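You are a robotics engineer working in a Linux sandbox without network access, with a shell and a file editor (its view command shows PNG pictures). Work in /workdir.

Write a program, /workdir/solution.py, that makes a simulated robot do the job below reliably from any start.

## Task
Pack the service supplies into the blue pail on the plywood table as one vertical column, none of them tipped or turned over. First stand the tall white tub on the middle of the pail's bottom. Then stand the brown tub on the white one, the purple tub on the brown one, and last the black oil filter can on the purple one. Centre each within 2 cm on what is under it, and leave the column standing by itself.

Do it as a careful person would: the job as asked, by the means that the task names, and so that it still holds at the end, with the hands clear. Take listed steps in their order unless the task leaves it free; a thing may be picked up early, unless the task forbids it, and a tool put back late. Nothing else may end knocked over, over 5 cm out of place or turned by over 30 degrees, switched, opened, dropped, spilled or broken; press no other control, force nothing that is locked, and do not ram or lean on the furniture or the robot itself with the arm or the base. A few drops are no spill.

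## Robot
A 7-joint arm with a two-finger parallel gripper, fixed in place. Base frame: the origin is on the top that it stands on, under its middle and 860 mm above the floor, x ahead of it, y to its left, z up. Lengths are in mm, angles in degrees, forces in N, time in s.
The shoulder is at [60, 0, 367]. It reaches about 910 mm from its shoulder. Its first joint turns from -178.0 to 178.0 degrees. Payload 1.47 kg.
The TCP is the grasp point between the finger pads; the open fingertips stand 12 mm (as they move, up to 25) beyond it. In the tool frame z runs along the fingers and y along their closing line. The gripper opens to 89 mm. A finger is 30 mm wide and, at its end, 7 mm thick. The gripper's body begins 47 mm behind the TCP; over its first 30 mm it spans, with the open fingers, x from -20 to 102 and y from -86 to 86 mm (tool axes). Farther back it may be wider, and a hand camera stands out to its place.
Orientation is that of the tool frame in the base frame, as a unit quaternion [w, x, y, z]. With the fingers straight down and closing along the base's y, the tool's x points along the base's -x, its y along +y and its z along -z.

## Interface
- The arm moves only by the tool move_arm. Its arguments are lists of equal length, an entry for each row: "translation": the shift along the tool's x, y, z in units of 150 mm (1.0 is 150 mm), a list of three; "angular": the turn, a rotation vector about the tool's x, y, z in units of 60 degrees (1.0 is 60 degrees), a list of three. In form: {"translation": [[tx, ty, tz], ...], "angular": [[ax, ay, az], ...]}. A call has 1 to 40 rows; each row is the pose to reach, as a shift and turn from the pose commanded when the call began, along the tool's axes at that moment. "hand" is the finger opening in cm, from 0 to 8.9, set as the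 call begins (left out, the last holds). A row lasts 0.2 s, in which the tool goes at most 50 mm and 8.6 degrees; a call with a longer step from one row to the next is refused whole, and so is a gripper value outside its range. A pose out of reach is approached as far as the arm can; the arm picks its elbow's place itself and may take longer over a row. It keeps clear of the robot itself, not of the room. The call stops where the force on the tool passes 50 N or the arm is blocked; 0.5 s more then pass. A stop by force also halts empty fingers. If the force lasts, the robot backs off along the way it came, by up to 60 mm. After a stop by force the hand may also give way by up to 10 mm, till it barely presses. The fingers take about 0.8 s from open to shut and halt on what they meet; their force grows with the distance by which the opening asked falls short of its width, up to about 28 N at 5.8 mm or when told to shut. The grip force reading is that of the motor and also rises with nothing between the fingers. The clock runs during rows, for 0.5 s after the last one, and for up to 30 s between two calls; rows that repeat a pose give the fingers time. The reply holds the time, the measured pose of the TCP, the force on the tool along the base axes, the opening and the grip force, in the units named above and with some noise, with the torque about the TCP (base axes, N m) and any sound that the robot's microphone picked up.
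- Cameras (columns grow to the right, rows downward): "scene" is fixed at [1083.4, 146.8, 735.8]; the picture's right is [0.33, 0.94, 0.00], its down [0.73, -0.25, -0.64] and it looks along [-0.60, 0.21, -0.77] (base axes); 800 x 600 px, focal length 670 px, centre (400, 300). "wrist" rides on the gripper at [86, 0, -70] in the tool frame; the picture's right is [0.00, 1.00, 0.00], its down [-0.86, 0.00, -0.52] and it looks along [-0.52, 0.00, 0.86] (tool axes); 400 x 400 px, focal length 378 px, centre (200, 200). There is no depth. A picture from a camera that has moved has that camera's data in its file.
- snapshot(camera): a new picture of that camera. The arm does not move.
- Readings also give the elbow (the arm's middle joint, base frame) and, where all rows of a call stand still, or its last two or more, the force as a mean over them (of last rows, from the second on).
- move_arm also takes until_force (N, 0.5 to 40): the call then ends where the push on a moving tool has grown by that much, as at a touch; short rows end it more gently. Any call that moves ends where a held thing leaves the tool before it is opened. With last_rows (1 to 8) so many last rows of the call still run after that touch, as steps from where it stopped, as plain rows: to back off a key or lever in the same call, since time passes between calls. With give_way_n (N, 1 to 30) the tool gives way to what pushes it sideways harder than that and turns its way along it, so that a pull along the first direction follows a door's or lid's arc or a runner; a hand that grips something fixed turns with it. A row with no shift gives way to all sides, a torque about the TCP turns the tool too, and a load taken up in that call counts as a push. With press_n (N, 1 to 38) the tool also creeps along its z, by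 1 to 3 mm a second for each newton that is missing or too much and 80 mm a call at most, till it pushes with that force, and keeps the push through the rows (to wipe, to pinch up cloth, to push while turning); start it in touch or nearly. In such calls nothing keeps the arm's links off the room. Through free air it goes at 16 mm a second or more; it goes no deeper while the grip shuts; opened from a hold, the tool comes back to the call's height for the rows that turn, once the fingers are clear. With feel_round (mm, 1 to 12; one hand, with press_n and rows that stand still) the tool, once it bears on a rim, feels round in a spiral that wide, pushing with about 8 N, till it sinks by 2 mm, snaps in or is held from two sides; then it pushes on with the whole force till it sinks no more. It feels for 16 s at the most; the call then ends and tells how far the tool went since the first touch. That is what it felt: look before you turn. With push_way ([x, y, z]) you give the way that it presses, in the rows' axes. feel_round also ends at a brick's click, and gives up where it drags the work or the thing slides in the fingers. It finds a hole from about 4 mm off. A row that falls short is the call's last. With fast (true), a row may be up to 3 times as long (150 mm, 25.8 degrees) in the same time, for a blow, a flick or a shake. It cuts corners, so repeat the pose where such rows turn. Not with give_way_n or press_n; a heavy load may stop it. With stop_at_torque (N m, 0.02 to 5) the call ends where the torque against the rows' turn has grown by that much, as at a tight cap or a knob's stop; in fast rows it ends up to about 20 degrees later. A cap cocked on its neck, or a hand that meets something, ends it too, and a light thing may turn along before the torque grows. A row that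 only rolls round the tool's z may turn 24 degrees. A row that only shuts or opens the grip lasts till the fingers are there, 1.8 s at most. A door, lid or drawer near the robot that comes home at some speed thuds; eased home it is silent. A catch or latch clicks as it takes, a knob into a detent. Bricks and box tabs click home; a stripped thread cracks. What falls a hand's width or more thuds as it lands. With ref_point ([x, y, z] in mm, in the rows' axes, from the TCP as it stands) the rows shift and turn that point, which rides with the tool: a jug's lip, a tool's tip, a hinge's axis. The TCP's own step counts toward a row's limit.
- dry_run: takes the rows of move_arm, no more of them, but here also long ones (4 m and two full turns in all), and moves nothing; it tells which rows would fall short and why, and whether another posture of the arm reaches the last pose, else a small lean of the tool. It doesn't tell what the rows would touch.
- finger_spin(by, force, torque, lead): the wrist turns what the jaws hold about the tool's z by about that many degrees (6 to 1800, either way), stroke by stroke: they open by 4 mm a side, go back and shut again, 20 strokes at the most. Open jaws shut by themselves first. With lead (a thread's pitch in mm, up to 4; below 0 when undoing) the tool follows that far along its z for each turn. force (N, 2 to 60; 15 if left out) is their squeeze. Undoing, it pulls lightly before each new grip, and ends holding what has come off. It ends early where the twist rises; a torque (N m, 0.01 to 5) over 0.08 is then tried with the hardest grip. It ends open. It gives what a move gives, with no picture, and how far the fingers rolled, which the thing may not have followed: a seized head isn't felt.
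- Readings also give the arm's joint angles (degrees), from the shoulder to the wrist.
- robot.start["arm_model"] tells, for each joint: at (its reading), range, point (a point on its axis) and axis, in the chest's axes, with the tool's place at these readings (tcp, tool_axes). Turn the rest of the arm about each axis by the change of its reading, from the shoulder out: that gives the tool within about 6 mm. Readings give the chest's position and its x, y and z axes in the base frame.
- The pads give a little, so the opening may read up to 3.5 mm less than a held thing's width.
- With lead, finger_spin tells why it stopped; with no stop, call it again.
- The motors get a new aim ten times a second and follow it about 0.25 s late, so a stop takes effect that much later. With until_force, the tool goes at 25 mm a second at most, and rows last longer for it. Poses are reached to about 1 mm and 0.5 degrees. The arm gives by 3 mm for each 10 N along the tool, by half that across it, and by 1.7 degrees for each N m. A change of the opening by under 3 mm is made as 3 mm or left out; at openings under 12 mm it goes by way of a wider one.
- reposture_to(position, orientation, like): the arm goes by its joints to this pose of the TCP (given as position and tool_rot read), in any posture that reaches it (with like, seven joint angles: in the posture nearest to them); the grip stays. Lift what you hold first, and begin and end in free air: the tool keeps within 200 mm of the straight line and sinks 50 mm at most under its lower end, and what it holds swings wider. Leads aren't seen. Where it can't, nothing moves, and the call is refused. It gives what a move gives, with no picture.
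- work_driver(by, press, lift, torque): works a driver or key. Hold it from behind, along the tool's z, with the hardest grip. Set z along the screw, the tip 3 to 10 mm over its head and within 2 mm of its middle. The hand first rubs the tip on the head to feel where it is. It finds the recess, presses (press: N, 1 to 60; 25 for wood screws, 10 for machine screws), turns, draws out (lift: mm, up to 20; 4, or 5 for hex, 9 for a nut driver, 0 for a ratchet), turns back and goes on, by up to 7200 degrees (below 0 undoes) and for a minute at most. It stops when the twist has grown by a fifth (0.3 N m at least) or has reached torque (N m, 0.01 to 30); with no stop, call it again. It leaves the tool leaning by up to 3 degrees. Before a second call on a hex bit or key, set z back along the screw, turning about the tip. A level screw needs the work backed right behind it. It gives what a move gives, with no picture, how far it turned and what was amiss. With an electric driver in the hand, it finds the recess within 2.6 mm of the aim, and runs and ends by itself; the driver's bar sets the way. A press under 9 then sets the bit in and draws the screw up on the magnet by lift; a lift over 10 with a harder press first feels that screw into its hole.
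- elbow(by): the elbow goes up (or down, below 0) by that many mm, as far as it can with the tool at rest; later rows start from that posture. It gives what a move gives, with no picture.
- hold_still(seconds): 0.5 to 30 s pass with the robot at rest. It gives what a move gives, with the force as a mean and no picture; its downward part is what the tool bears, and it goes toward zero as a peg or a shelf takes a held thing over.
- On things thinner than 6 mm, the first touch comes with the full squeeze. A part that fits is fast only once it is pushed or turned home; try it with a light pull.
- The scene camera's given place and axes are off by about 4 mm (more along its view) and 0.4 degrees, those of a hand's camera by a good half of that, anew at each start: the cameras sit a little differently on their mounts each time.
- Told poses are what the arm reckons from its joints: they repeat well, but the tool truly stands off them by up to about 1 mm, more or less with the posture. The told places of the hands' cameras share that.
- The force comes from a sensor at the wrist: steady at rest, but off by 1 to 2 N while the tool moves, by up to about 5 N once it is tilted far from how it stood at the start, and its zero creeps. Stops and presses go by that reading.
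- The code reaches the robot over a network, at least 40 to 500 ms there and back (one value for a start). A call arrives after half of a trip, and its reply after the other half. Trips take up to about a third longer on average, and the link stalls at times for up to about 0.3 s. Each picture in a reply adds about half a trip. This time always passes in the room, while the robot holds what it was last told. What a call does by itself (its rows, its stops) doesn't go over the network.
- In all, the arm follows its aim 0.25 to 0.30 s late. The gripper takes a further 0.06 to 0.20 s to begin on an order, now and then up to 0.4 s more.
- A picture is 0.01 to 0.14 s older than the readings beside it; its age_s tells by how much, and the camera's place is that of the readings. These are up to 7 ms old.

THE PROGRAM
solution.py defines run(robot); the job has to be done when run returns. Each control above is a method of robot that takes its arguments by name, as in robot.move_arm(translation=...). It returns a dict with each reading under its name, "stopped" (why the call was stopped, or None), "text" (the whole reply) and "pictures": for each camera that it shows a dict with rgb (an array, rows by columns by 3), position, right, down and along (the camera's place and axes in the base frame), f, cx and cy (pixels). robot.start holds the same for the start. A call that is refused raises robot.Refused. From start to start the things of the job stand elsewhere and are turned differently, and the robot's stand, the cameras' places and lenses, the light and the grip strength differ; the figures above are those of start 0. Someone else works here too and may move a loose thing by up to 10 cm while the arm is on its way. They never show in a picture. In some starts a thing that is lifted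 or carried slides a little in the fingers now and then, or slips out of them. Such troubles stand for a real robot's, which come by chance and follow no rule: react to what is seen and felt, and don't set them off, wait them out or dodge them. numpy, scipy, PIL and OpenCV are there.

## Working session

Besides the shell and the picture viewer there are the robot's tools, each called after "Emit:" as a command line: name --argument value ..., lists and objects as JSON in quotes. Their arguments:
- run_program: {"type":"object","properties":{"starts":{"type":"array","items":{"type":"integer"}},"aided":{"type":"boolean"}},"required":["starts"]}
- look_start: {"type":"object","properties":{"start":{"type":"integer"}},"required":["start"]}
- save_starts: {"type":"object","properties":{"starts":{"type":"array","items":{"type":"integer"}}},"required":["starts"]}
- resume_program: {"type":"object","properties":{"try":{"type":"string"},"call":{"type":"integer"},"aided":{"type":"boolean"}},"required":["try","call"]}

Start 0 reads:
time_s: 0.0
position: [520.1, 122.4, 253.2]
tool_rot: [0.0, 0.0, 1.0, 0.0]
contact_force: [0.0, 0.0, 0.0]
moment: [0.0, 0.0, 0.0]
gripper_width: 88.9
gripper_force: 0.1
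joint angles: [-60.4, 36.6, 85.0, 119.7, -41.5, 63.7, -135.2]
elbow: [194.0, -129.0, 600.0]
chest position: [-0.2, -0.1, 367.0]
chest axes: [[1.0, 0.0, 0.0], [0.0, 1.0, 0.0], [0.0, 0.0, 1.0]]
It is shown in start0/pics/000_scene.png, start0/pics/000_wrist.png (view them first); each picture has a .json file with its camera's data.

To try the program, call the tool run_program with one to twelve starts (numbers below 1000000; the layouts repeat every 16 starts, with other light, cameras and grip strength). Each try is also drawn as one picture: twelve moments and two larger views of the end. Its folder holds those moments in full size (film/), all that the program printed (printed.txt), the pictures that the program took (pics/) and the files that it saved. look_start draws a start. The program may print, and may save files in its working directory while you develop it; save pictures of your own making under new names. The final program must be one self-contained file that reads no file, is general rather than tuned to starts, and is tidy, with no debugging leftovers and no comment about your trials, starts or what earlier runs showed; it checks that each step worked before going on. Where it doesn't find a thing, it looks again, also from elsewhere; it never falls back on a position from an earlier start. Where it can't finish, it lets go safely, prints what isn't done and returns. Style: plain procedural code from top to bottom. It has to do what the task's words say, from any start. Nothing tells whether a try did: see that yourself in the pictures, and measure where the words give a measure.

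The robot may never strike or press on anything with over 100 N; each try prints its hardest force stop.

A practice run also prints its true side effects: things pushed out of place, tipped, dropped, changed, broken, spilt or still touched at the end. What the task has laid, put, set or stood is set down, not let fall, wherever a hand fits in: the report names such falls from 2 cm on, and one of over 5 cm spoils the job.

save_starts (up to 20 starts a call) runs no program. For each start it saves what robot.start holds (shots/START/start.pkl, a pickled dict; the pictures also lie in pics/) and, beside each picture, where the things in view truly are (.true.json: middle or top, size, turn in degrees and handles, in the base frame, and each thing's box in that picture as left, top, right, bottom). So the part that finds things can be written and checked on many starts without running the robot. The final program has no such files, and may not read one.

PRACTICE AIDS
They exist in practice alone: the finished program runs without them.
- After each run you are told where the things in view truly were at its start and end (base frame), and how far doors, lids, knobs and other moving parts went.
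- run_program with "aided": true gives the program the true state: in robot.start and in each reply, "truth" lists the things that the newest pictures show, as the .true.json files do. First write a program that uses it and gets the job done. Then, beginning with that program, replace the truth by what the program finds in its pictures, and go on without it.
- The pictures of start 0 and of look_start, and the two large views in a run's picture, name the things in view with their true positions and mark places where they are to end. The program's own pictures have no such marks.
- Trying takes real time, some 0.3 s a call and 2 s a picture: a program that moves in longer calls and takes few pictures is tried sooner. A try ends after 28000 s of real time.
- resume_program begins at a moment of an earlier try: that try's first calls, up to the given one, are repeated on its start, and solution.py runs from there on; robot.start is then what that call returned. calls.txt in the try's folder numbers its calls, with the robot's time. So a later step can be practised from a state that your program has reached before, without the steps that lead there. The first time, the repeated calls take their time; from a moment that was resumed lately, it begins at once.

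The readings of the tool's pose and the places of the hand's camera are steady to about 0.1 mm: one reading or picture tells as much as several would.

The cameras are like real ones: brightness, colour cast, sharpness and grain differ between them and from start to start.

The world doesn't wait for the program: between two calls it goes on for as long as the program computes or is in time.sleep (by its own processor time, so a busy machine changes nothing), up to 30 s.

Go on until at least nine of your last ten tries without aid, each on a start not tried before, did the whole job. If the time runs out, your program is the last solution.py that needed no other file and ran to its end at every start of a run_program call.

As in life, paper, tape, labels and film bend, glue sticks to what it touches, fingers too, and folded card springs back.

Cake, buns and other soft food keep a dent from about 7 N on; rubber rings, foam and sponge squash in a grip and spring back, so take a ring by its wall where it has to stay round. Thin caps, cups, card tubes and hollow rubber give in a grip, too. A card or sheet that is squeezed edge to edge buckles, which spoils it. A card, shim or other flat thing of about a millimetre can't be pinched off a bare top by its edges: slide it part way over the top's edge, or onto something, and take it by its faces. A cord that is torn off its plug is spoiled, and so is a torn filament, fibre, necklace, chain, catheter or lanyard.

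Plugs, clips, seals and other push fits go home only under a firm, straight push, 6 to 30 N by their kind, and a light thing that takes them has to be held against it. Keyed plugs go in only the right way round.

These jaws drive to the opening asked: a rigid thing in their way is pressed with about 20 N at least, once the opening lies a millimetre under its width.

```bash
cd /workdir; ls -laR . | head -50; cat start0/pics/*.json; nproc; python3 -c "import cv2, scipy, numpy; print(cv2.__version__, scipy.__version__, numpy.__version__)"
```

```text
.:
total 16
drwxr-xr-x  4 agent agent 4096 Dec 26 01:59 .
drwxr-xr-x 22 root  root  4096 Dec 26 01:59 ..
drwxr-xr-x  2 agent agent 4096 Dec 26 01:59 pics
drwxr-xr-x  3 agent agent 4096 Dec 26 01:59 start0

./pics:
total 8
drwxr-xr-x 2 agent agent 4096 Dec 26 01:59 .
drwxr-xr-x 4 agent agent 4096 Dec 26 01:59 ..

./start0:
total 12
drwxr-xr-x 3 agent agent 4096 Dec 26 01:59 .
drwxr-xr-x 4 agent agent 4096 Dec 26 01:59 ..
drwxr-xr-x 2 agent agent 4096 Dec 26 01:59 pics

./start0/pics:
total 932
drwxr-xr-x 2 agent agent   4096 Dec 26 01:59 .
drwxr-xr-x 3 agent agent   4096 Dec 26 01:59 ..
-rw-r--r-- 1 agent agent    194 Jan  1  1970 000_scene.json
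-rw-r--r-- 1 agent agent 718008 Jan  1  1970 000_scene.png
-rw-r--r-- 1 agent agent    192 Jan  1  1970 000_wrist.json
-rw-r--r-- 1 agent agent 213944 Jan  1  1970 000_wrist.png
{"position": [1083.4, 146.8, 735.8], "right": [0.3311, 0.9436, 0.0], "down": [0.726, -0.2547, -0.6388], "along": [-0.6028, 0.2115, -0.7694], "f": 669.7, "cx": 400.0, "cy": 300.0, "age_s": 0.055}{"position": [434.9, 122.1, 323.3], "right": [0.0005, 1.0, -0.0005], "down": [0.8548, -0.0002, 0.519], "along": [0.519, -0.0007, -0.8548], "f": 378.1, "cx": 200.0, "cy": 200.0, "age_s": 0.049}2
4.12.0 1.16.1 2.3.5
```

View /workdir/start0/pics/000_scene.png

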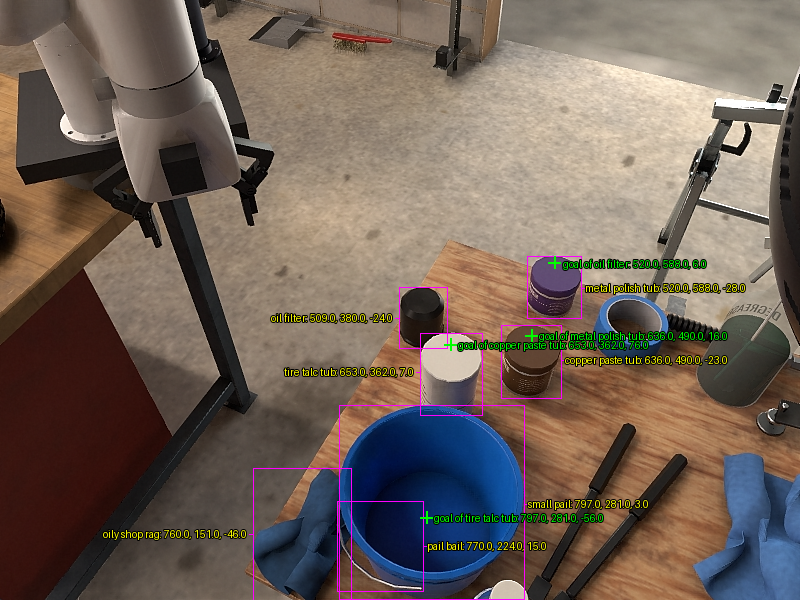

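View /workdir/start0/pics/000_wrist.png

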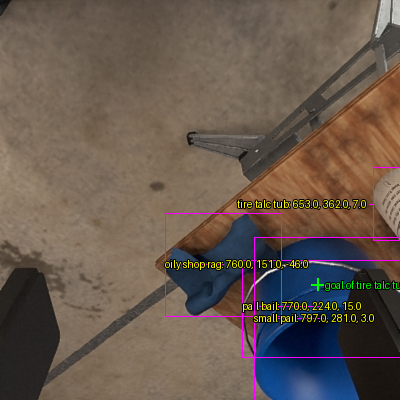

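Emit:
save_starts --starts '[0,1,2,3,4,5,6,7,8,9,10,11,12,13,14,15]'

```text
shots/0: start.pkl, pics/000_scene.true.json, pics/000_wrist.true.json
shots/1: start.pkl, pics/000_scene.true.json, pics/000_wrist.true.json
shots/2: start.pkl, pics/000_scene.true.json, pics/000_wrist.true.json
shots/3: start.pkl, pics/000_scene.true.json, pics/000_wrist.true.json
shots/4: start.pkl, pics/000_scene.true.json, pics/000_wrist.true.json
shots/5: start.pkl, pics/000_scene.true.json, pics/000_wrist.true.json
shots/6: start.pkl, pics/000_scene.true.json, pics/000_wrist.true.json
shots/7: start.pkl, pics/000_scene.true.json, pics/000_wrist.true.json
shots/8: start.pkl, pics/000_scene.true.json, pics/000_wrist.true.json
shots/9: start.pkl, pics/000_scene.true.json, pics/000_wrist.true.json
shots/10: start.pkl, pics/000_scene.true.json, pics/000_wrist.true.json
shots/11: start.pkl, pics/000_scene.true.json, pics/000_wrist.true.json
shots/12: start.pkl, pics/000_scene.true.json, pics/000_wrist.true.json
shots/13: start.pkl, pics/000_scene.true.json, pics/000_wrist.true.json
shots/14: start.pkl, pics/000_scene.true.json, pics/000_wrist.true.json
shots/15: start.pkl, pics/000_scene.true.json, pics/000_wrist.true.json
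```

```bash
cd /workdir; ls -R shots/0; cat shots/0/pics/000_scene.true.json; echo; cat shots/0/pics/000_wrist.true.json; python3 -c "
import pickle
d=pickle.load(open('shots/0/start.pkl','rb'))
for k,v in d.items():
    if k!='pictures': print(k,':',v)
print({k:{a:(b if a!='rgb' else b.shape) for a,b in v.items()} for k,v in d['pictures'].items()})
"
python3 -c "
from PIL import Image
import pickle
for part in range(4):
    M=Image.new('RGB',(1600,1200))
    for i in range(4):
        d=pickle.load(open(f'shots/{part*4+i}/start.pkl','rb'))
        M.paste(Image.fromarray(d['pictures']['scene']['rgb']),((i%2)*800,(i//2)*600))
    M.save(f'/tmp/m{part}.png')
"
```

```text
shots/0:
pics
start.pkl

shots/0/pics:
000_scene.json
000_scene.png
000_scene.true.json
000_wrist.json
000_wrist.png
000_wrist.true.json
{"time_s": 0.0, "things": [{"name": "tire talc tub", "centre": [653.0, 362.0, 7.0], "size": [74.0, 74.0, 133.0], "yaw": -141.0, "tilt": 0, "foot_top_z": [-60.0, 73.0], "box": [420, 333, 482, 415]}, {"name": "blue pail", "top": [797.0, 281.0, -56.0], "size": [114.0, 114.0], "yaw": -135.0}, {"name": "copper paste tub", "centre": [636.0, 490.0, -23.0], "size": [74.0, 74.0, 73.0], "yaw": -52.0, "tilt": 0, "foot_top_z": [-60.0, 13.0], "box": [501, 325, 561, 398]}, {"name": "metal polish tub", "centre": [520.0, 588.0, -28.0], "size": [74.0, 74.0, 63.0], "yaw": -41.0, "tilt": 0, "foot_top_z": [-60.0, 3.0], "box": [527, 256, 581, 318]}, {"name": "oil filter", "centre": [509.0, 380.0, -24.0], "size": [68.0, 68.0, 71.0], "yaw": 139.0, "tilt": 0, "foot_top_z": [-60.0, 11.0], "box": [399, 287, 447, 348]}, {"name": "pail bail", "centre": [770.0, 224.0, 15.0], "moves": "turns", "axis": [-0.9, 0.43, 0.0], "pivot": [797.0, 281.0, 49.0], "now": -0.0, "shut_open": [0.0, 236.0], "box":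 [337, 501, 423, 591]}, {"name": "oily shop rag", "centre": [760.0, 151.0, -46.0], "corners": [[836.0, 126.0, -47.0], [737.0, 223.0, -28.0], [681.0, 180.0, -56.0], [761.0, 78.0, -45.0]], "top_z": -23.0, "own_corners": [[737.0, 223.0, -28.0], [681.0, 180.0, -56.0], [733.0, 90.0, -55.0], [834.0, 125.0, -58.0]], "lies_open": 0.39, "box": [253, 468, 351, 600]}, {"name": "small pail", "centre": [797.0, 281.0, 3.0], "size": [186.0, 181.0, 125.0], "yaw": -135.0, "tilt": 0, "foot_top_z": [-60.0, 65.0], "box": [339, 405, 524, 599]}]}
{"time_s": 0.0, "things": [{"name": "tire talc tub", "centre": [653.0, 362.0, 7.0], "size": [74.0, 74.0, 133.0], "yaw": -141.0, "tilt": 0, "foot_top_z": [-60.0, 73.0], "box": [373, 167, 400, 240]}, {"name": "blue pail", "top": [797.0, 281.0, -56.0], "size": [114.0, 114.0], "yaw": -135.0}, {"name": "copper paste tub", "centre": [636.0, 490.0, -23.0], "size": [74.0, 74.0, 73.0], "yaw": -52.0, "tilt": 0, "foot_top_z": [-60.0, 13.0]}, {"name": "metal polish tub", "centre": [520.0, 588.0, -28.0], "size": [74.0, 74.0, 63.0], "yaw": -41.0, "tilt": 0, "foot_top_z": [-60.0, 3.0]}, {"name": "oil filter", "centre": [509.0, 380.0, -24.0], "size": [68.0, 68.0, 71.0], "yaw": 139.0, "tilt": 0, "foot_top_z": [-60.0, 11.0]}, {"name": "pail bail", "centre": [770.0, 224.0, 15.0], "moves": "turns", "axis": [-0.9, 0.43, 0.0], "pivot": [797.0, 281.0, 49.0], "now": -0.0, "shut_open": [0.0, 236.0], "box": [242, 260, 400, 357]}, {"name": "oily shop rag", "centre": [760.0, 151.0, -46.0], "corners": [[836.0, 126.0, -47.0], [737.0, 223.0, -28.0], [681.0, 180.0, -56.0], [761.0, 78.0, -45.0]], "top_z": -23.0, "own_corners": [[737.0, 223.0, -28.0], [681.0, 180.0, -56.0], [733.0, 90.0, -55.0], [834.0, 125.0, -58.0]], "lies_open": 0.39, "box": [165, 213, 281, 316]}, {"name": "small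 pail", "centre": [797.0, 281.0, 3.0], "size": [186.0, 181.0, 125.0], "yaw": -135.0, "tilt": 0, "foot_top_z": [-60.0, 65.0], "box": [254, 237, 400, 400]}]}stopped : None
text : time_s: 0.0
position: [520.1, 122.4, 253.2]
tool_rot: [0.0, 0.0, 1.0, 0.0]
contact_force: [0.0, 0.0, 0.0]
moment: [0.0, 0.0, 0.0]
gripper_width: 88.9
gripper_force: 0.1
joint angles: [-60.4, 36.6, 85.0, 119.7, -41.5, 63.7, -135.2]
elbow: [194.0, -129.0, 600.0]
chest position: [-0.2, -0.1, 367.0]
chest axes: [[1.0, 0.0, 0.0], [0.0, 1.0, 0.0], [0.0, 0.0, 1.0]]
time_s : 0.0
position : [520.1, 122.4, 253.2]
tool_rot : [0.0, 0.0, 1.0, 0.0]
contact_force : [0.0, 0.0, 0.0]
moment : [0.0, 0.0, 0.0]
gripper_width : 88.9
gripper_force : 0.1
joint angles : [-60.4, 36.6, 85.0, 119.7, -41.5, 63.7, -135.2]
elbow : [194.0, -129.0, 600.0]
chest position : [-0.2, -0.1, 367.0]
chest axes : [[1.0, 0.0, 0.0], [0.0, 1.0, 0.0], [0.0, 0.0, 1.0]]
arm_model : {'at': [-60.41, 36.61, 85.05, 119.7, -41.52, 63.72, -135.17], 'range': [[-175.0, 175.0], [-116.0, 118.0], [-175.0, 175.0], [-3.0, 181.0], [-175.0, 175.0], [-95.0, 178.0], [-175.0, 175.0]], 'point': [[60.0, 0.0, 0.0], [60.0, 0.0, 0.0], [146.3, -151.9, 235.2], [193.6, -129.3, 232.5], [465.9, 68.8, 133.0], [465.9, 68.8, 133.0], [519.9, 122.4, 36.1]], 'axis': [[0.0, 0.0, 1.0], [0.8696, 0.4938, 0.0], [0.2945, -0.5186, 0.8027], [-0.3198, 0.738, 0.5941], [0.6363, 0.6319, -0.4425], [-0.7048, 0.7094, -0.0005], [0.0006, -0.0001, -1.0]], 'slides': [False, False, False, False, False, False, False], 'tcp': [520.0, 122.4, -113.7], 'tool_axes': [[-1.0, 0.0002, -0.0006], [0.0002, 1.0, -0.0001], [0.0006, -0.0001, -1.0]]}
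{'scene': {'position': array([1083.4,  146.8,  735.8]), 'right': array([0.3311, 0.9436, 0.    ]), 'down': array([ 0.726 , -0.2547, -0.6388]), 'along': array([-0.6028,  0.2115, -0.7694]), 'f': 669.7, 'cx': 400.0, 'cy': 300.0, 'age_s': 0.055, 'rgb': (600, 800, 3)}, 'wrist': {'position': array([434.9, 122.1, 323.3]), 'right': array([ 5.e-04,  1.e+00, -5.e-04]), 'down': array([ 8.548e-01, -2.000e-04,  5.190e-01]), 'along': array([ 5.190e-01, -7.000e-04, -8.548e-01]), 'f': 378.1, 'cx': 200.0, 'cy': 200.0, 'age_s': 0.049, 'rgb': (400, 400, 3)}}
```

View /tmp/m0.png

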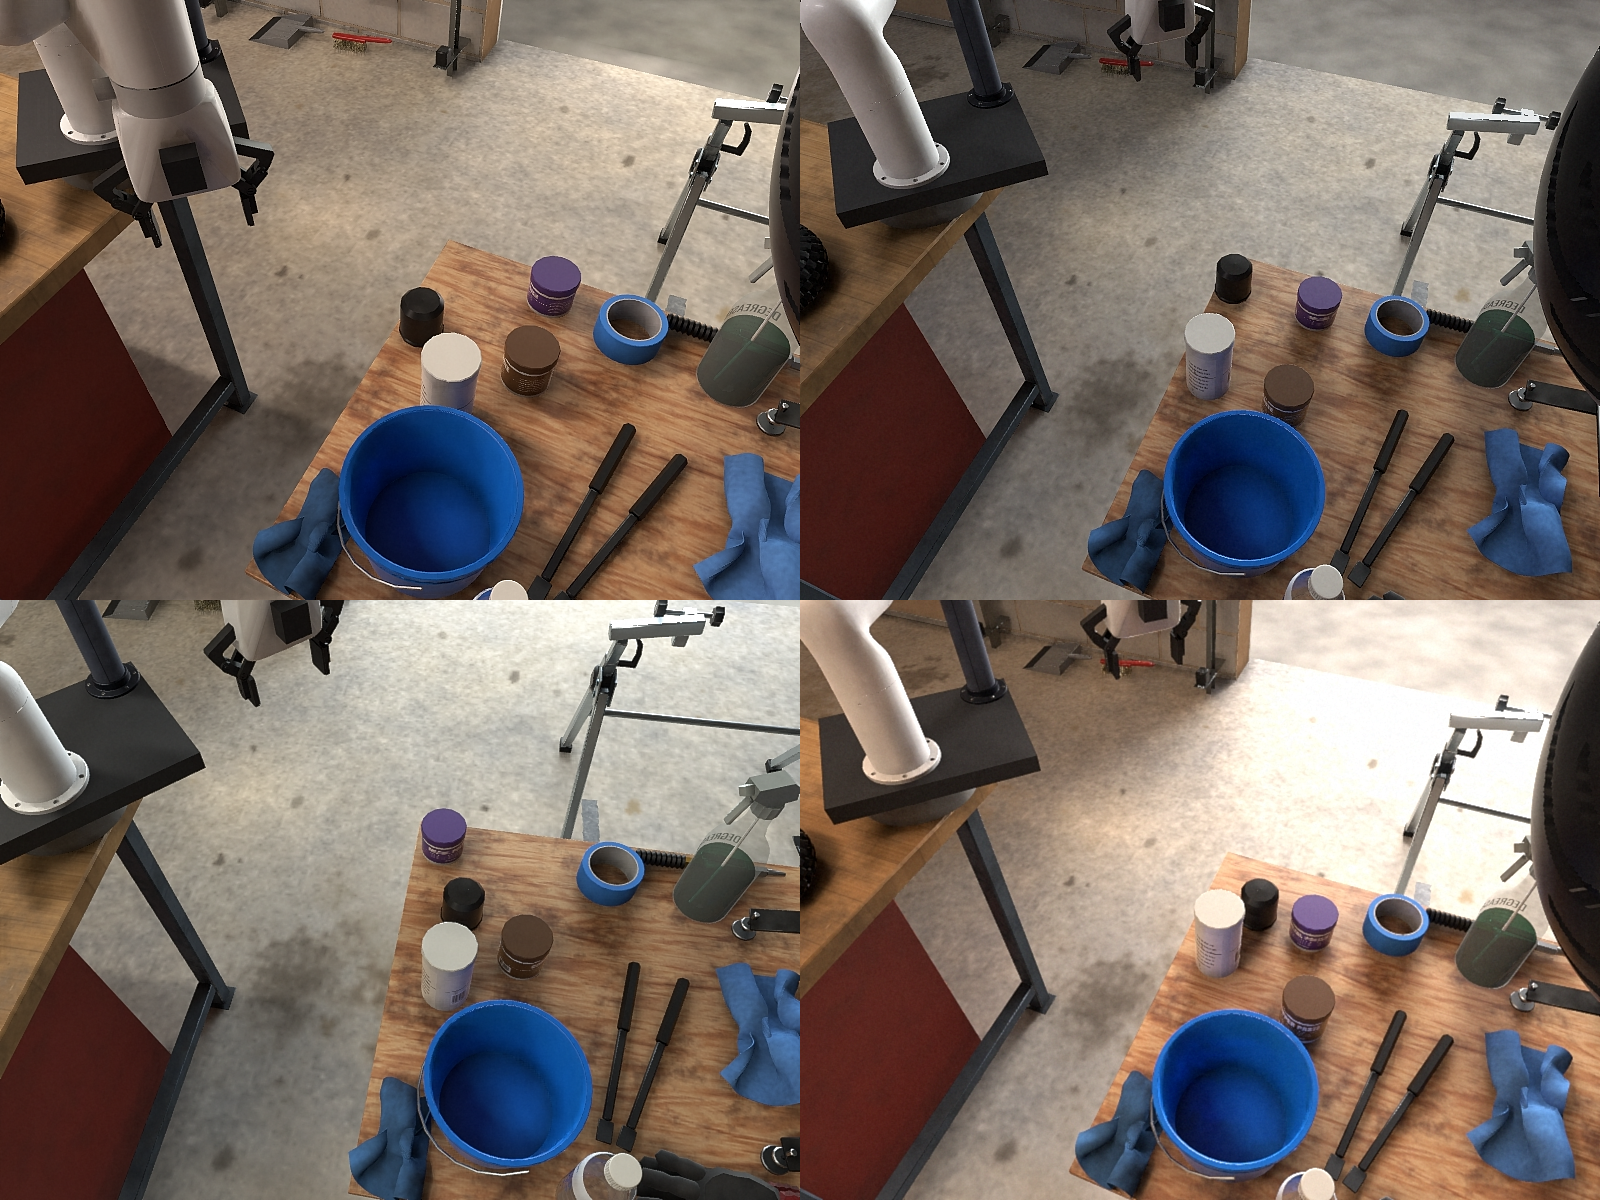

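View /tmp/m1.png

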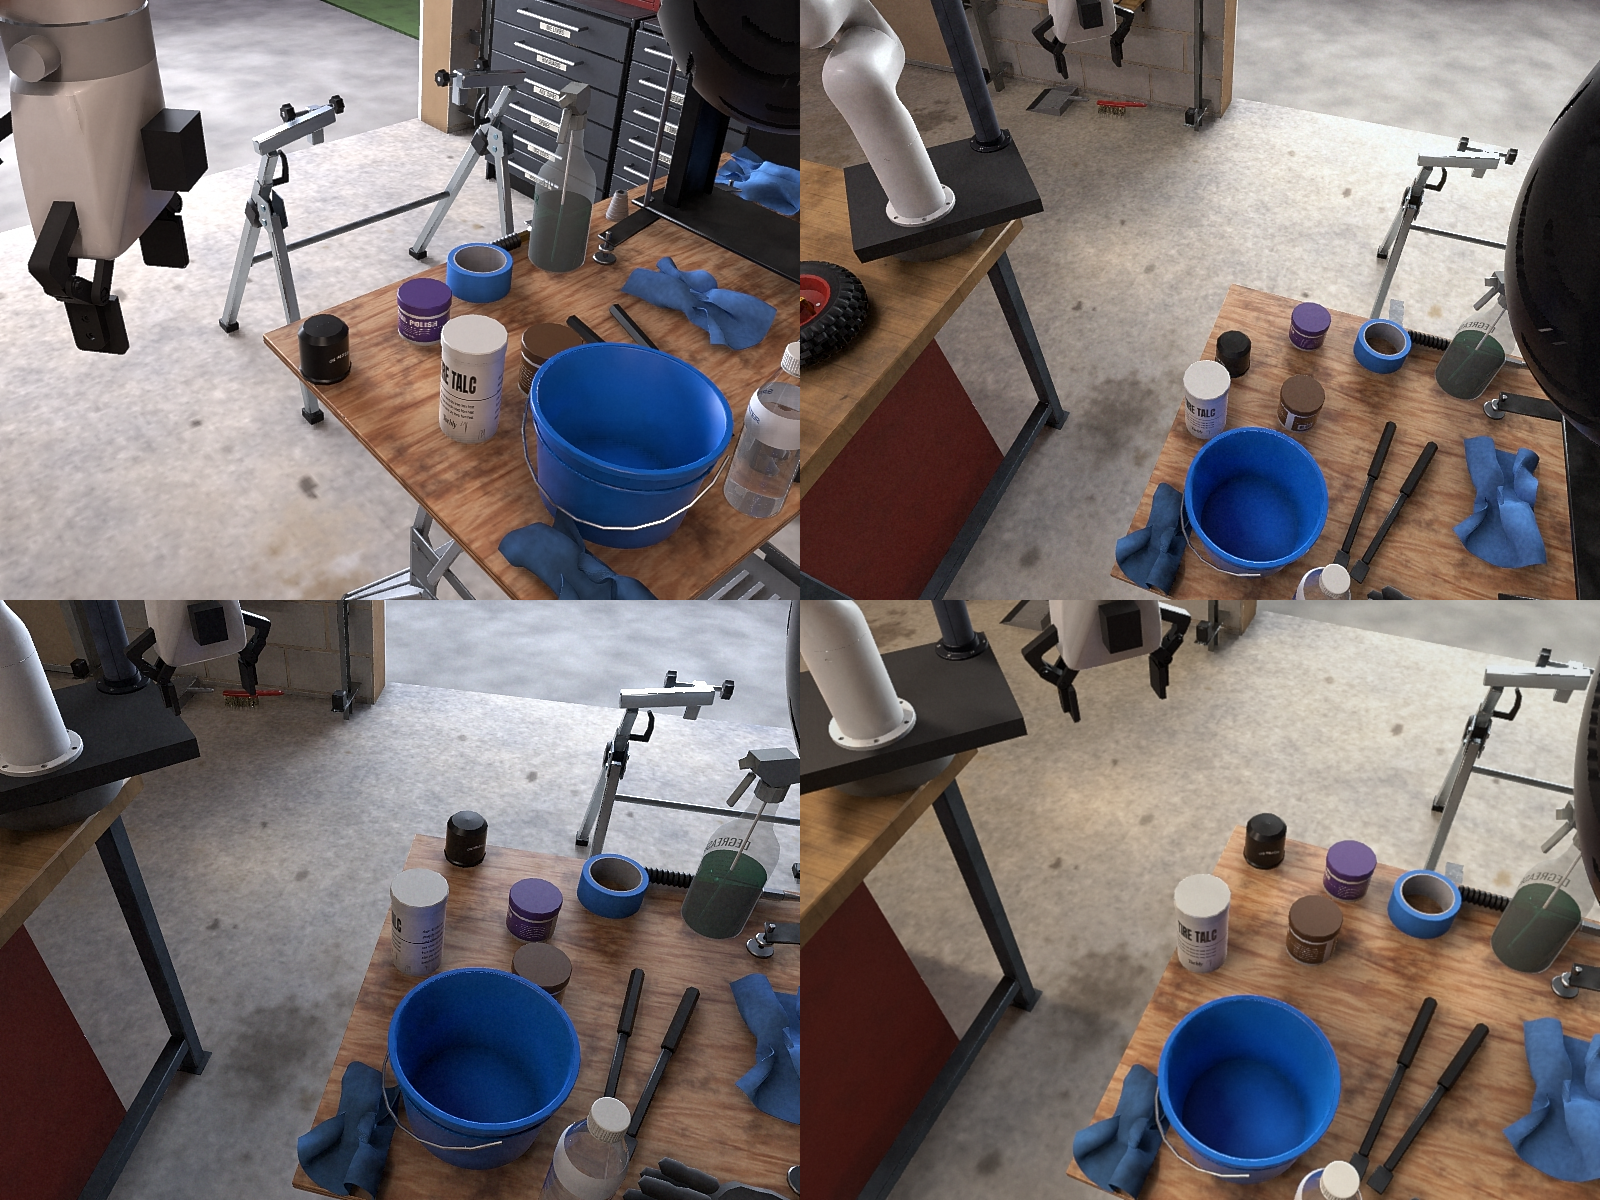

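View /tmp/m2.png

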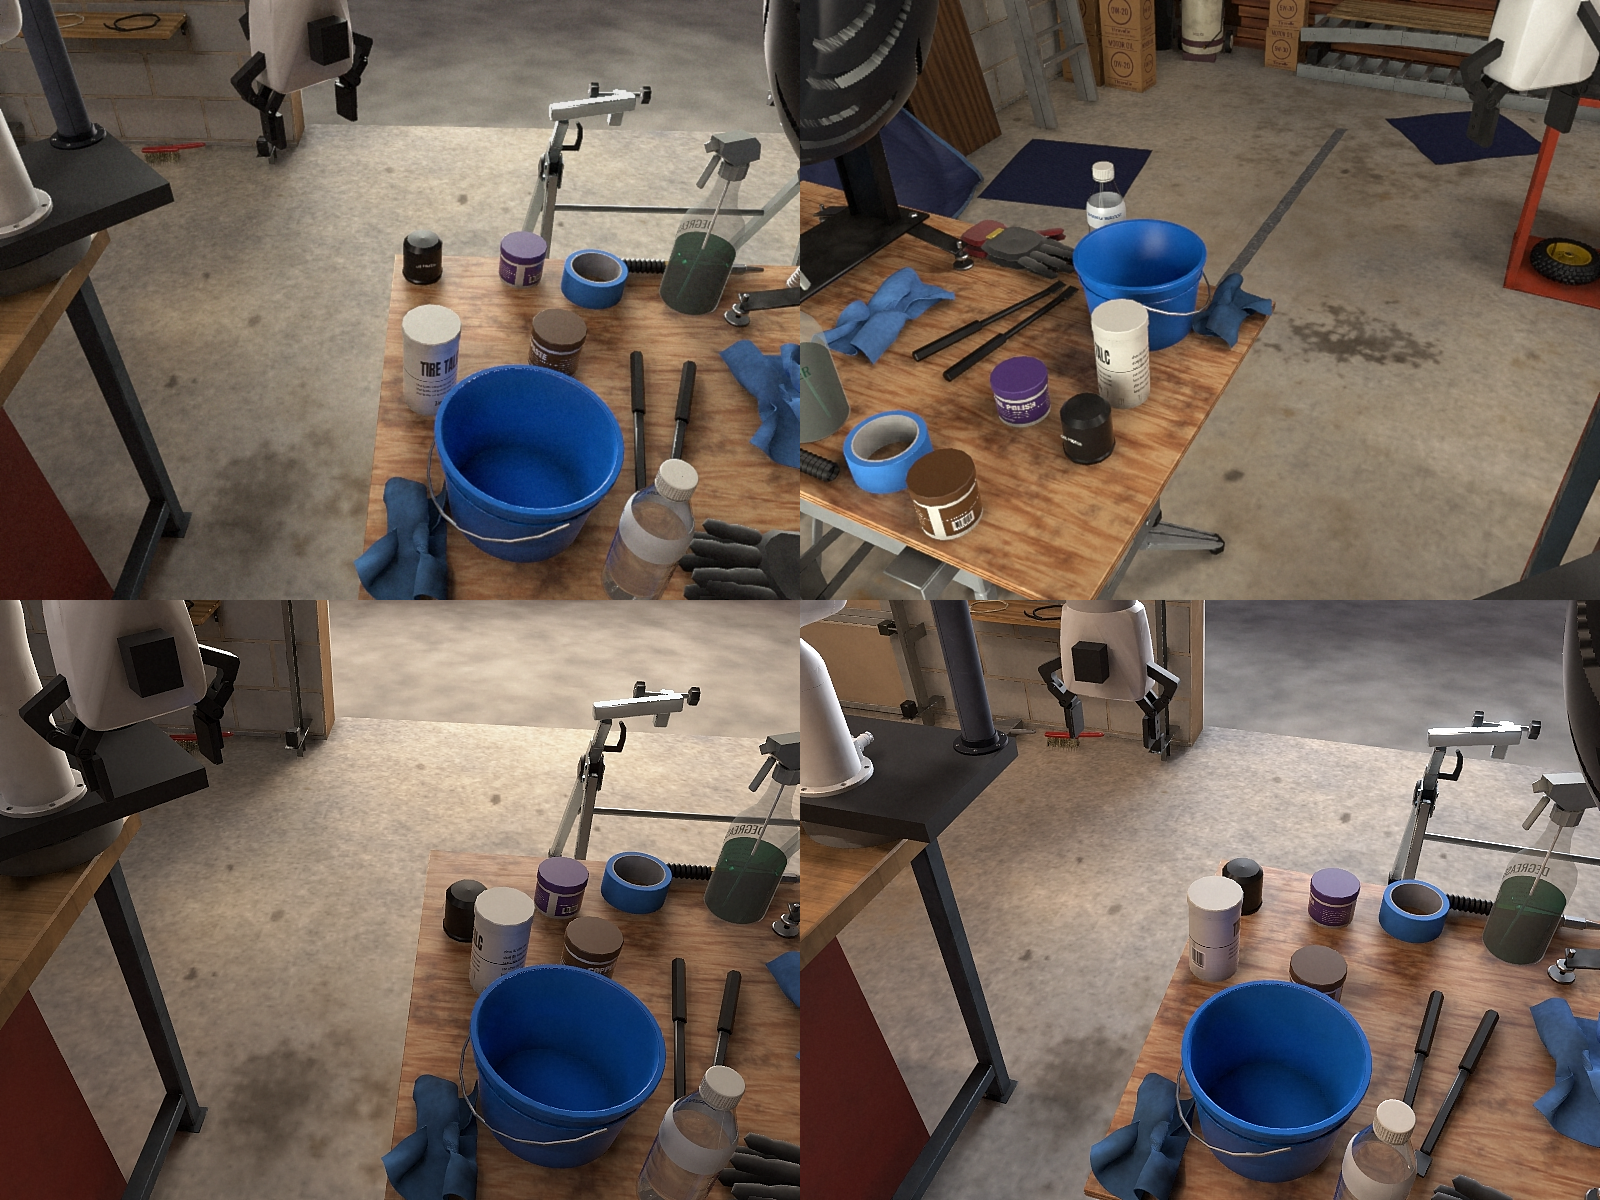

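View /tmp/m3.png

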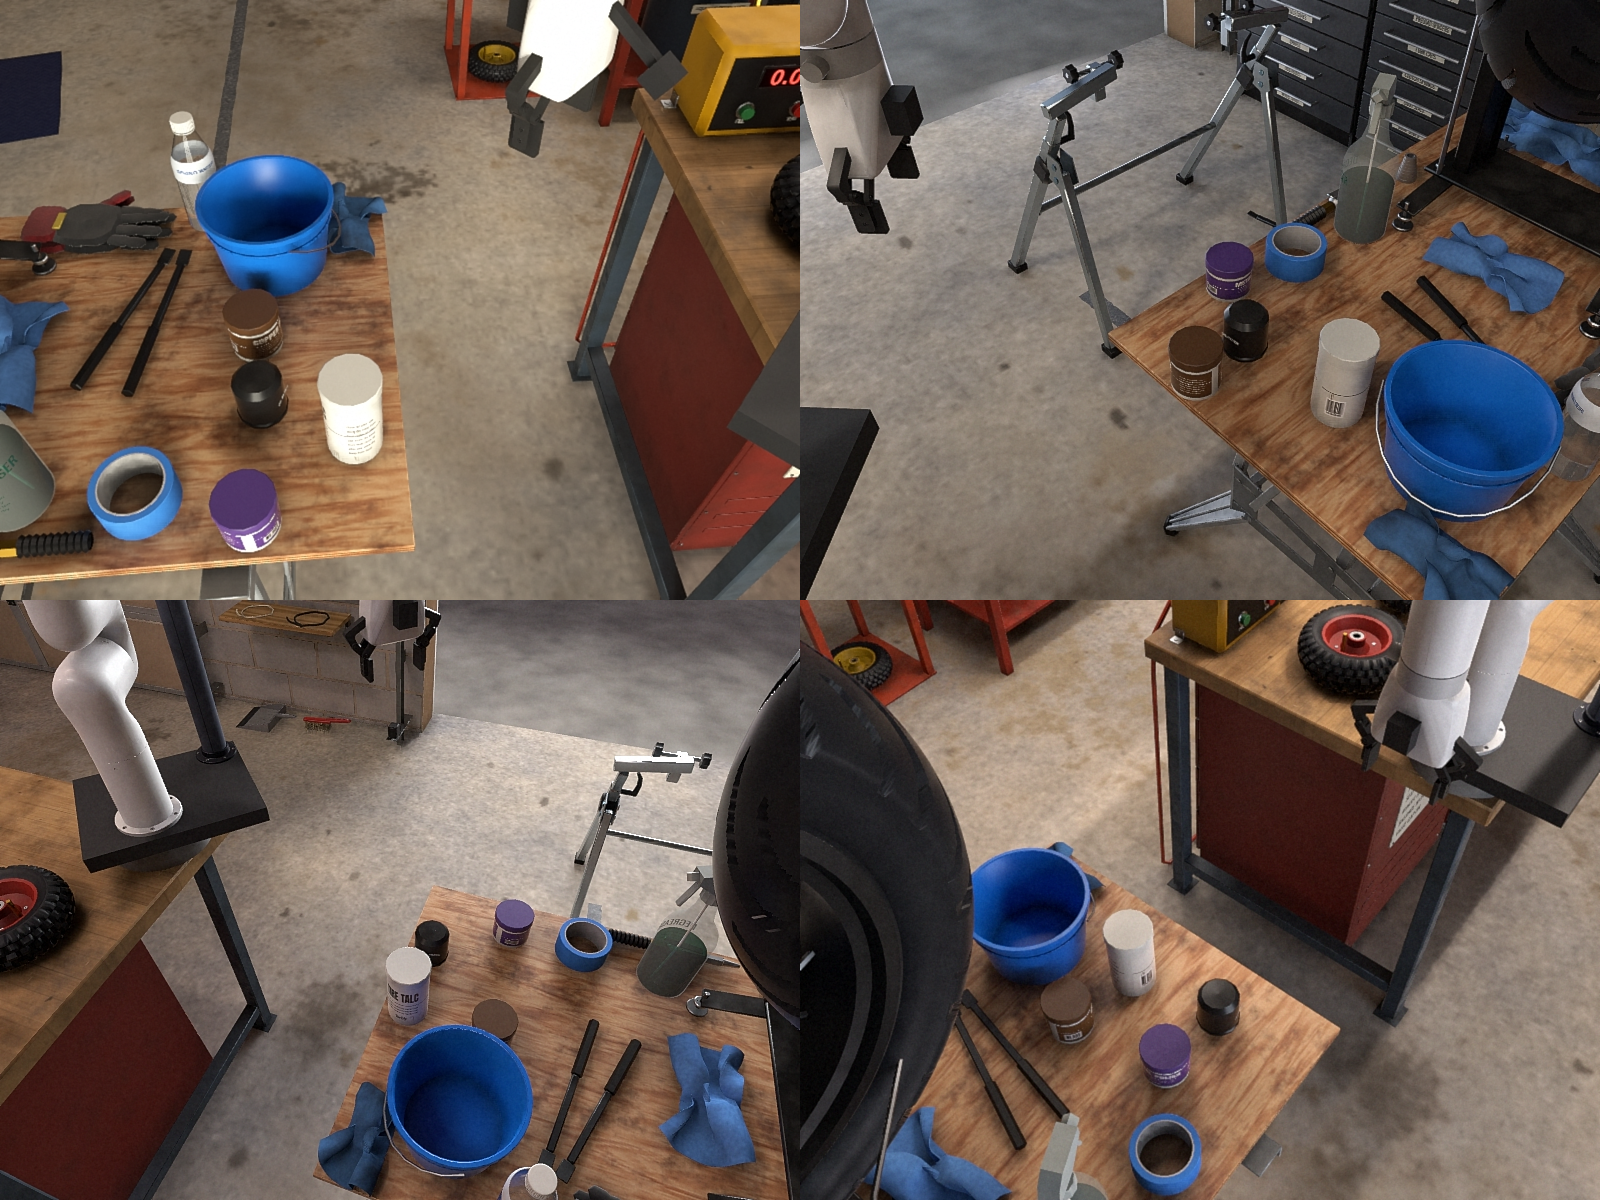

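```bash
cd /workdir; python3 -c "
import pickle,json,numpy as np
for s in range(16):
    d=pickle.load(open(f'shots/{s}/start.pkl','rb'))
    t=json.load(open(f'shots/{s}/pics/000_scene.true.json'))['things']
    T={x['name']:x for x in t}
    print(s,'tcp',d['position'],d['tool_rot'],d['joint angles'],'cam',d['pictures']['scene']['position'],d['pictures']['scene']['f'],'wf',d['pictures']['wrist']['f'], d['chest position'])
    for n in ['small pail','tire talc tub','copper paste tub','metal polish tub','oil filter']:
        x=T.get(n)
        if x: print('    ',n,x['centre'],x['size'],x['foot_top_z'],'r=%.0f'%np.hypot(x['centre'][0]-60,x['centre'][1]))
    print('    ',[n for n in T if n not in ['small pail','tire talc tub','copper paste tub','metal polish tub','oil filter']], T['blue pail']['top'])
"
```

```text
0 tcp [520.1, 122.4, 253.2] [0.0, 0.0, 1.0, 0.0] [-60.4, 36.6, 85.0, 119.7, -41.5, 63.7, -135.2] cam [1083.4  146.8  735.8] 669.7 wf 378.1 [-0.2, -0.1, 367.0]
     small pail [797.0, 281.0, 3.0] [186.0, 181.0, 125.0] [-60.0, 65.0] r=789
     tire talc tub [653.0, 362.0, 7.0] [74.0, 74.0, 133.0] [-60.0, 73.0] r=695
     copper paste tub [636.0, 490.0, -23.0] [74.0, 74.0, 73.0] [-60.0, 13.0] r=756
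     metal polish tub [520.0, 588.0, -28.0] [74.0, 74.0, 63.0] [-60.0, 3.0] r=747
     oil filter [509.0, 380.0, -24.0] [68.0, 68.0, 71.0] [-60.0, 11.0] r=588
     ['blue pail', 'pail bail', 'oily shop rag'] [797.0, 281.0, -56.0]
1 tcp [179.1, 433.2, 254.9] [0.0, 0.001, 1.0, 0.001] [68.6, 1.2, 6.0, 128.1, -0.1, 50.6, -105.2] cam [1031.   111.8  765.9] 598.5 wf 378.1 [-0.1, -0.0, 367.0]
     tire talc tub [581.0, 334.0, 7.0] [74.0, 74.0, 133.0] [-60.0, 73.0] r=619
     copper paste tub [674.0, 420.0, -23.0] [74.0, 74.0, 73.0] [-60.0, 13.0] r=744
     metal polish tub [535.0, 559.0, -28.0] [74.0, 74.0, 63.0] [-60.0, 3.0] r=734
     oil filter [426.0, 454.0, -24.0] [68.0, 68.0, 71.0] [-60.0, 11.0] r=583
     ['blue pail'] [797.0, 281.0, -56.0]
2 tcp [309.6, 308.7, 308.1] [0.0, 0.0, 1.0, 0.0] [44.7, -12.6, 6.0, 133.5, 1.5, 59.1, -130.2] cam [922.8  49.4 810.8] 641.0 wf 378.1 [-0.1, 0.1, 366.8]
     tire talc tub [622.0, 331.0, 7.0] [74.0, 74.0, 133.0] [-60.0, 73.0] r=652
     copper paste tub [650.0, 453.0, -23.0] [74.0, 74.0, 73.0] [-60.0, 13.0] r=744
     metal polish tub [414.0, 486.0, -28.0] [74.0, 74.0, 63.0] [-60.0, 3.0] r=601
     oil filter [537.0, 429.0, -24.0] [68.0, 68.0, 71.0] [-60.0, 11.0] r=642
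     ['blue pail'] [797.0, 281.0, -56.0]
3 tcp [254.6, 388.9, 297.4] [0.0, 0.0, 1.0, 0.0] [57.9, -4.7, 5.5, 127.2, 0.6, 57.5, -117.0] cam [1046.4  127.6  753.1] 600.9 wf 378.1 [-0.1, -0.0, 367.0]
     tire talc tub [555.0, 373.0, 7.0] [74.0, 74.0, 133.0] [-60.0, 73.0] r=620
     copper paste tub [707.0, 443.0, -23.0] [74.0, 74.0, 73.0] [-60.0, 13.0] r=784
     metal polish tub [573.0, 535.0, -28.0] [74.0, 74.0, 63.0] [-60.0, 3.0] r=741
     oil filter [502.0, 472.0, -24.0] [68.0, 68.0, 71.0] [-60.0, 11.0] r=647
     ['blue pail'] [797.0, 281.0, -56.0]
4 tcp [427.5, 48.3, 314.7] [0.0, 0.0, 1.0, 0.0] [81.6, -44.9, -61.4, 134.7, -39.9, 75.1, -138.5] cam [ 665.  -357.3  604.2] 807.1 wf 378.1 [-0.0, -0.0, 367.1]
     tire talc tub [636.0, 361.0, 7.0] [74.0, 74.0, 133.0] [-60.0, 73.0] r=680
     copper paste tub [726.0, 443.0, -23.0] [74.0, 74.0, 73.0] [-60.0, 13.0] r=800
     metal polish tub [559.0, 536.0, -28.0] [74.0, 74.0, 63.0] [-60.0, 3.0] r=732
     oil filter [445.0, 432.0, -24.0] [68.0, 68.0, 71.0] [-60.0, 11.0] r=579Traceback (most recent call last):
  File "<string>", line 11, in <module>
    print('    ',[n for n in T if n not in ['small pail','tire talc tub','copper paste tub','metal polish tub','oil filter']], T['blue pail']['top'])
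                                                                                                                               ~^^^^^^^^^^^^^
KeyError: 'blue pail'
```

```bash
cd /workdir; python3 -c "
import pickle,json,numpy as np
for s in range(4,16):
    d=pickle.load(open(f'shots/{s}/start.pkl','rb'))
    t=json.load(open(f'shots/{s}/pics/000_scene.true.json'))['things']+json.load(open(f'shots/{s}/pics/000_wrist.true.json'))['things']
    T={x['name']:x for x in t}
    print(s,'tcp',d['position'],d['tool_rot'],d['joint angles'],'cam',d['pictures']['scene']['position'],d['pictures']['scene']['f'],'wf',d['pictures']['wrist']['f'])
    for n in ['small pail','tire talc tub','copper paste tub','metal polish tub','oil filter']:
        x=T.get(n)
        if x: print('    ',n,x['centre'],x['size'],x['foot_top_z'],'r=%.0f'%np.hypot(x['centre'][0]-60,x['centre'][1]))
    print('    ',[(n,T[n].get('centre')) for n in T if n not in ['small pail','tire talc tub','copper paste tub','metal polish tub','oil filter']], T.get('blue pail',{}).get('top'))
"
python3 -c "
from PIL import Image
import pickle
M=Image.new('RGB',(1600,1600))
for i in range(16):
    d=pickle.load(open(f'shots/{i}/start.pkl','rb'))
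    M.paste(Image.fromarray(d['pictures']['wrist']['rgb']),((i%4)*400,(i//4)*400))
M.save(f'/tmp/w.png')
"
```

```text
4 tcp [427.5, 48.3, 314.7] [0.0, 0.0, 1.0, 0.0] [81.6, -44.9, -61.4, 134.7, -39.9, 75.1, -138.5] cam [ 665.  -357.3  604.2] 807.1 wf 378.1
     tire talc tub [636.0, 361.0, 7.0] [74.0, 74.0, 133.0] [-60.0, 73.0] r=680
     copper paste tub [726.0, 443.0, -23.0] [74.0, 74.0, 73.0] [-60.0, 13.0] r=800
     metal polish tub [559.0, 536.0, -28.0] [74.0, 74.0, 63.0] [-60.0, 3.0] r=732
     oil filter [445.0, 432.0, -24.0] [68.0, 68.0, 71.0] [-60.0, 11.0] r=579
     [] None
5 tcp [133.9, 356.3, 347.2] [0.002, -0.002, 1.0, 0.0] [71.1, -21.4, 6.4, 134.7, 2.4, 66.6, -104.0] cam [1072.7  110.1  819.1] 560.6 wf 378.1
     tire talc tub [645.0, 334.0, 7.0] [74.0, 74.0, 133.0] [-60.0, 73.0] r=674
     copper paste tub [704.0, 484.0, -23.0] [74.0, 74.0, 73.0] [-60.0, 13.0] r=806
     metal polish tub [567.0, 593.0, -28.0] [74.0, 74.0, 63.0] [-60.0, 3.0] r=780
     oil filter [559.0, 432.0, -24.0] [68.0, 68.0, 71.0] [-60.0, 11.0] r=660
     [('blue pail', None)] [832.0, 316.0, -56.0]
6 tcp [308.7, 207.0, 254.8] [0.0, 0.0, 1.0, 0.0] [46.2, -23.4, -6.4, 152.2, -3.2, 51.1, -137.6] cam [1084.8   -4.6  651.7] 675.3 wf 378.1
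     tire talc tub [575.0, 346.0, 7.0] [74.0, 74.0, 133.0] [-60.0, 73.0] r=620
     copper paste tub [718.0, 436.0, -23.0] [74.0, 74.0, 73.0] [-60.0, 13.0] r=789
     metal polish tub [611.0, 518.0, -28.0] [74.0, 74.0, 63.0] [-60.0, 3.0] r=756
     oil filter [430.0, 530.0, -24.0] [68.0, 68.0, 71.0] [-60.0, 11.0] r=646
     [('blue pail', None)] [797.0, 281.0, -56.0]
7 tcp [455.4, 278.4, 326.4] [0.0, 0.0, 1.0, 0.0] [26.4, 2.9, 8.9, 113.7, -0.5, 63.5, -144.5] cam [1060.5  110.7  757.6] 684.0 wf 378.1
     tire talc tub [556.0, 334.0, 7.0] [74.0, 74.0, 133.0] [-60.0, 73.0] r=598
     copper paste tub [608.0, 481.0, -23.0] [74.0, 74.0, 73.0] [-60.0, 13.0] r=729
     metal polish tub [530.0, 588.0, -28.0] [74.0, 74.0, 63.0] [-60.0, 3.0] r=753
     oil filter [423.0, 502.0, -24.0] [68.0, 68.0, 71.0] [-60.0, 11.0] r=619
     [('blue pail', None), ('pail bail', [770.0, 224.0, 15.0])] [797.0, 281.0, -56.0]
8 tcp [458.5, 273.2, 298.3] [-0.001, 0.0, 1.0, 0.0] [18.0, 4.5, 16.9, 116.7, -1.5, 59.1, -144.5] cam [1044.4 -112.2  635.9] 673.9 wf 378.1
     tire talc tub [613.0, 316.0, 7.0] [74.0, 74.0, 133.0] [-60.0, 73.0] r=637
     copper paste tub [686.0, 487.0, -23.0] [74.0, 74.0, 73.0] [-60.0, 13.0] r=793
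     metal polish tub [523.0, 605.0, -28.0] [74.0, 74.0, 63.0] [-60.0, 3.0] r=762
     oil filter [411.0, 491.0, -24.0] [68.0, 68.0, 71.0] [-60.0, 11.0] r=604
     [('blue pail', None), ('pail bail', [770.0, 224.0, 15.0])] [797.0, 281.0, -56.0]
9 tcp [441.2, -20.4, 360.4] [0.0, 0.0, 1.0, 0.0] [77.4, -49.0, -60.0, 126.6, -41.0, 85.0, -146.9] cam [-120.4  540.7  660.4] 757.5 wf 378.1
     tire talc tub [650.0, 354.0, 7.0] [74.0, 74.0, 133.0] [-60.0, 73.0] r=688
     copper paste tub [518.0, 602.0, -23.0] [74.0, 74.0, 73.0] [-60.0, 13.0] r=756
     metal polish tub [665.0, 491.0, -28.0] [74.0, 74.0, 63.0] [-60.0, 3.0] r=779
     oil filter [567.0, 426.0, -24.0] [68.0, 68.0, 71.0] [-60.0, 11.0] r=662
     [] None
10 tcp [512.4, 29.7, 339.2] [0.0, 0.0, 1.0, 0.0] [104.3, -56.2, -73.1, 114.4, -52.7, 89.4, -136.3] cam [1046.2 -136.   628.2] 699.5 wf 378.1
     tire talc tub [621.0, 369.0, 7.0] [74.0, 74.0, 133.0] [-60.0, 73.0] r=671
     copper paste tub [689.0, 472.0, -23.0] [74.0, 74.0, 73.0] [-60.0, 13.0] r=786
     metal polish tub [568.0, 552.0, -28.0] [74.0, 74.0, 63.0] [-60.0, 3.0] r=750
     oil filter [520.0, 408.0, -24.0] [68.0, 68.0, 71.0] [-60.0, 11.0] r=615
     [('blue pail', None)] [797.0, 281.0, -56.0]
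11 tcp [90.5, 493.6, 258.8] [0.0, 0.0, 1.0, 0.0] [80.8, 9.1, 5.9, 117.7, -1.2, 53.3, -92.7] cam [809.5 800.  635.4] 678.2 wf 378.1
     tire talc tub [142.0, 640.0, 7.0] [74.0, 74.0, 133.0] [-60.0, 73.0] r=645
     copper paste tub [176.0, 787.0, -23.0] [74.0, 74.0, 73.0] [-60.0, 13.0] r=796
     metal polish tub [-12.0, 788.0, -28.0] [74.0, 74.0, 63.0] [-60.0, 3.0] r=791
     oil filter [-2.0, 648.0, -24.0] [68.0, 68.0, 71.0] [-60.0, 11.0] r=651
     [('blue pail', None), ('pail bail', [386.0, 702.0, 15.0])] [365.0, 762.0, -56.0]
12 tcp [417.2, 200.8, 327.4] [0.0, 0.0, 1.0, 0.001] [58.7, -12.8, -27.6, 128.9, -6.6, 62.6, -145.2] cam [149.8 742.7 729.4] 705.5 wf 378.1
     tire talc tub [487.0, 435.0, 7.0] [74.0, 74.0, 133.0] [-60.0, 73.0] r=610
     copper paste tub [696.0, 410.0, -23.0] [74.0, 74.0, 73.0] [-60.0, 13.0] r=757
     metal polish tub [505.0, 594.0, -28.0] [74.0, 74.0, 63.0] [-60.0, 3.0] r=742
     oil filter [611.0, 478.0, -24.0] [68.0, 68.0, 71.0] [-60.0, 11.0] r=729
     [] None
13 tcp [153.4, 368.9, 272.6] [0.0, 0.0, 1.0, 0.001] [69.4, -13.2, 6.2, 140.2, 1.8, 52.8, -105.6] cam [ 513.3 -265.7  744. ] 748.6 wf 378.1
     tire talc tub [667.0, 368.0, 7.0] [74.0, 74.0, 133.0] [-60.0, 73.0] r=710
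     copper paste tub [477.0, 406.0, -23.0] [74.0, 74.0, 73.0] [-60.0, 13.0] r=582
     metal polish tub [518.0, 599.0, -28.0] [74.0, 74.0, 63.0] [-60.0, 3.0] r=754
     oil filter [544.0, 474.0, -24.0] [68.0, 68.0, 71.0] [-60.0, 11.0] r=677
     [] None
14 tcp [198.5, 473.6, 357.9] [0.001, -0.002, 1.0, 0.0] [67.0, 3.5, 6.9, 107.8, -0.6, 68.7, -106.1] cam [1025.    85.9  769.9] 532.7 wf 378.1
     tire talc tub [588.0, 308.0, 7.0] [74.0, 74.0, 133.0] [-60.0, 73.0] r=611
     copper paste tub [704.0, 406.0, -23.0] [74.0, 74.0, 73.0] [-60.0, 13.0] r=761
     metal polish tub [528.0, 565.0, -28.0] [74.0, 74.0, 63.0] [-60.0, 3.0] r=734
     oil filter [501.0, 402.0, -24.0] [68.0, 68.0, 71.0] [-60.0, 11.0] r=597
     [('blue pail', None)] [797.0, 281.0, -56.0]
15 tcp [440.0, 45.8, 319.3] [0.0, 0.0, 1.0, 0.0] [82.5, -42.3, -62.9, 132.2, -38.5, 74.5, -140.7] cam [1189.8  305.6 1057.5] 824.2 wf 378.1
     tire talc tub [714.0, -200.0, 7.0] [74.0, 74.0, 133.0] [-60.0, 73.0] r=684
     copper paste tub [834.0, -222.0, -23.0] [74.0, 74.0, 73.0] [-60.0, 13.0] r=805
     metal polish tub [800.0, -63.0, -28.0] [74.0, 74.0, 63.0] [-60.0, 3.0] r=743
     oil filter [689.0, -52.0, -24.0] [68.0, 68.0, 71.0] [-60.0, 11.0] r=631
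     [('blue pail', None)] [762.0, -365.0, -56.0]
```

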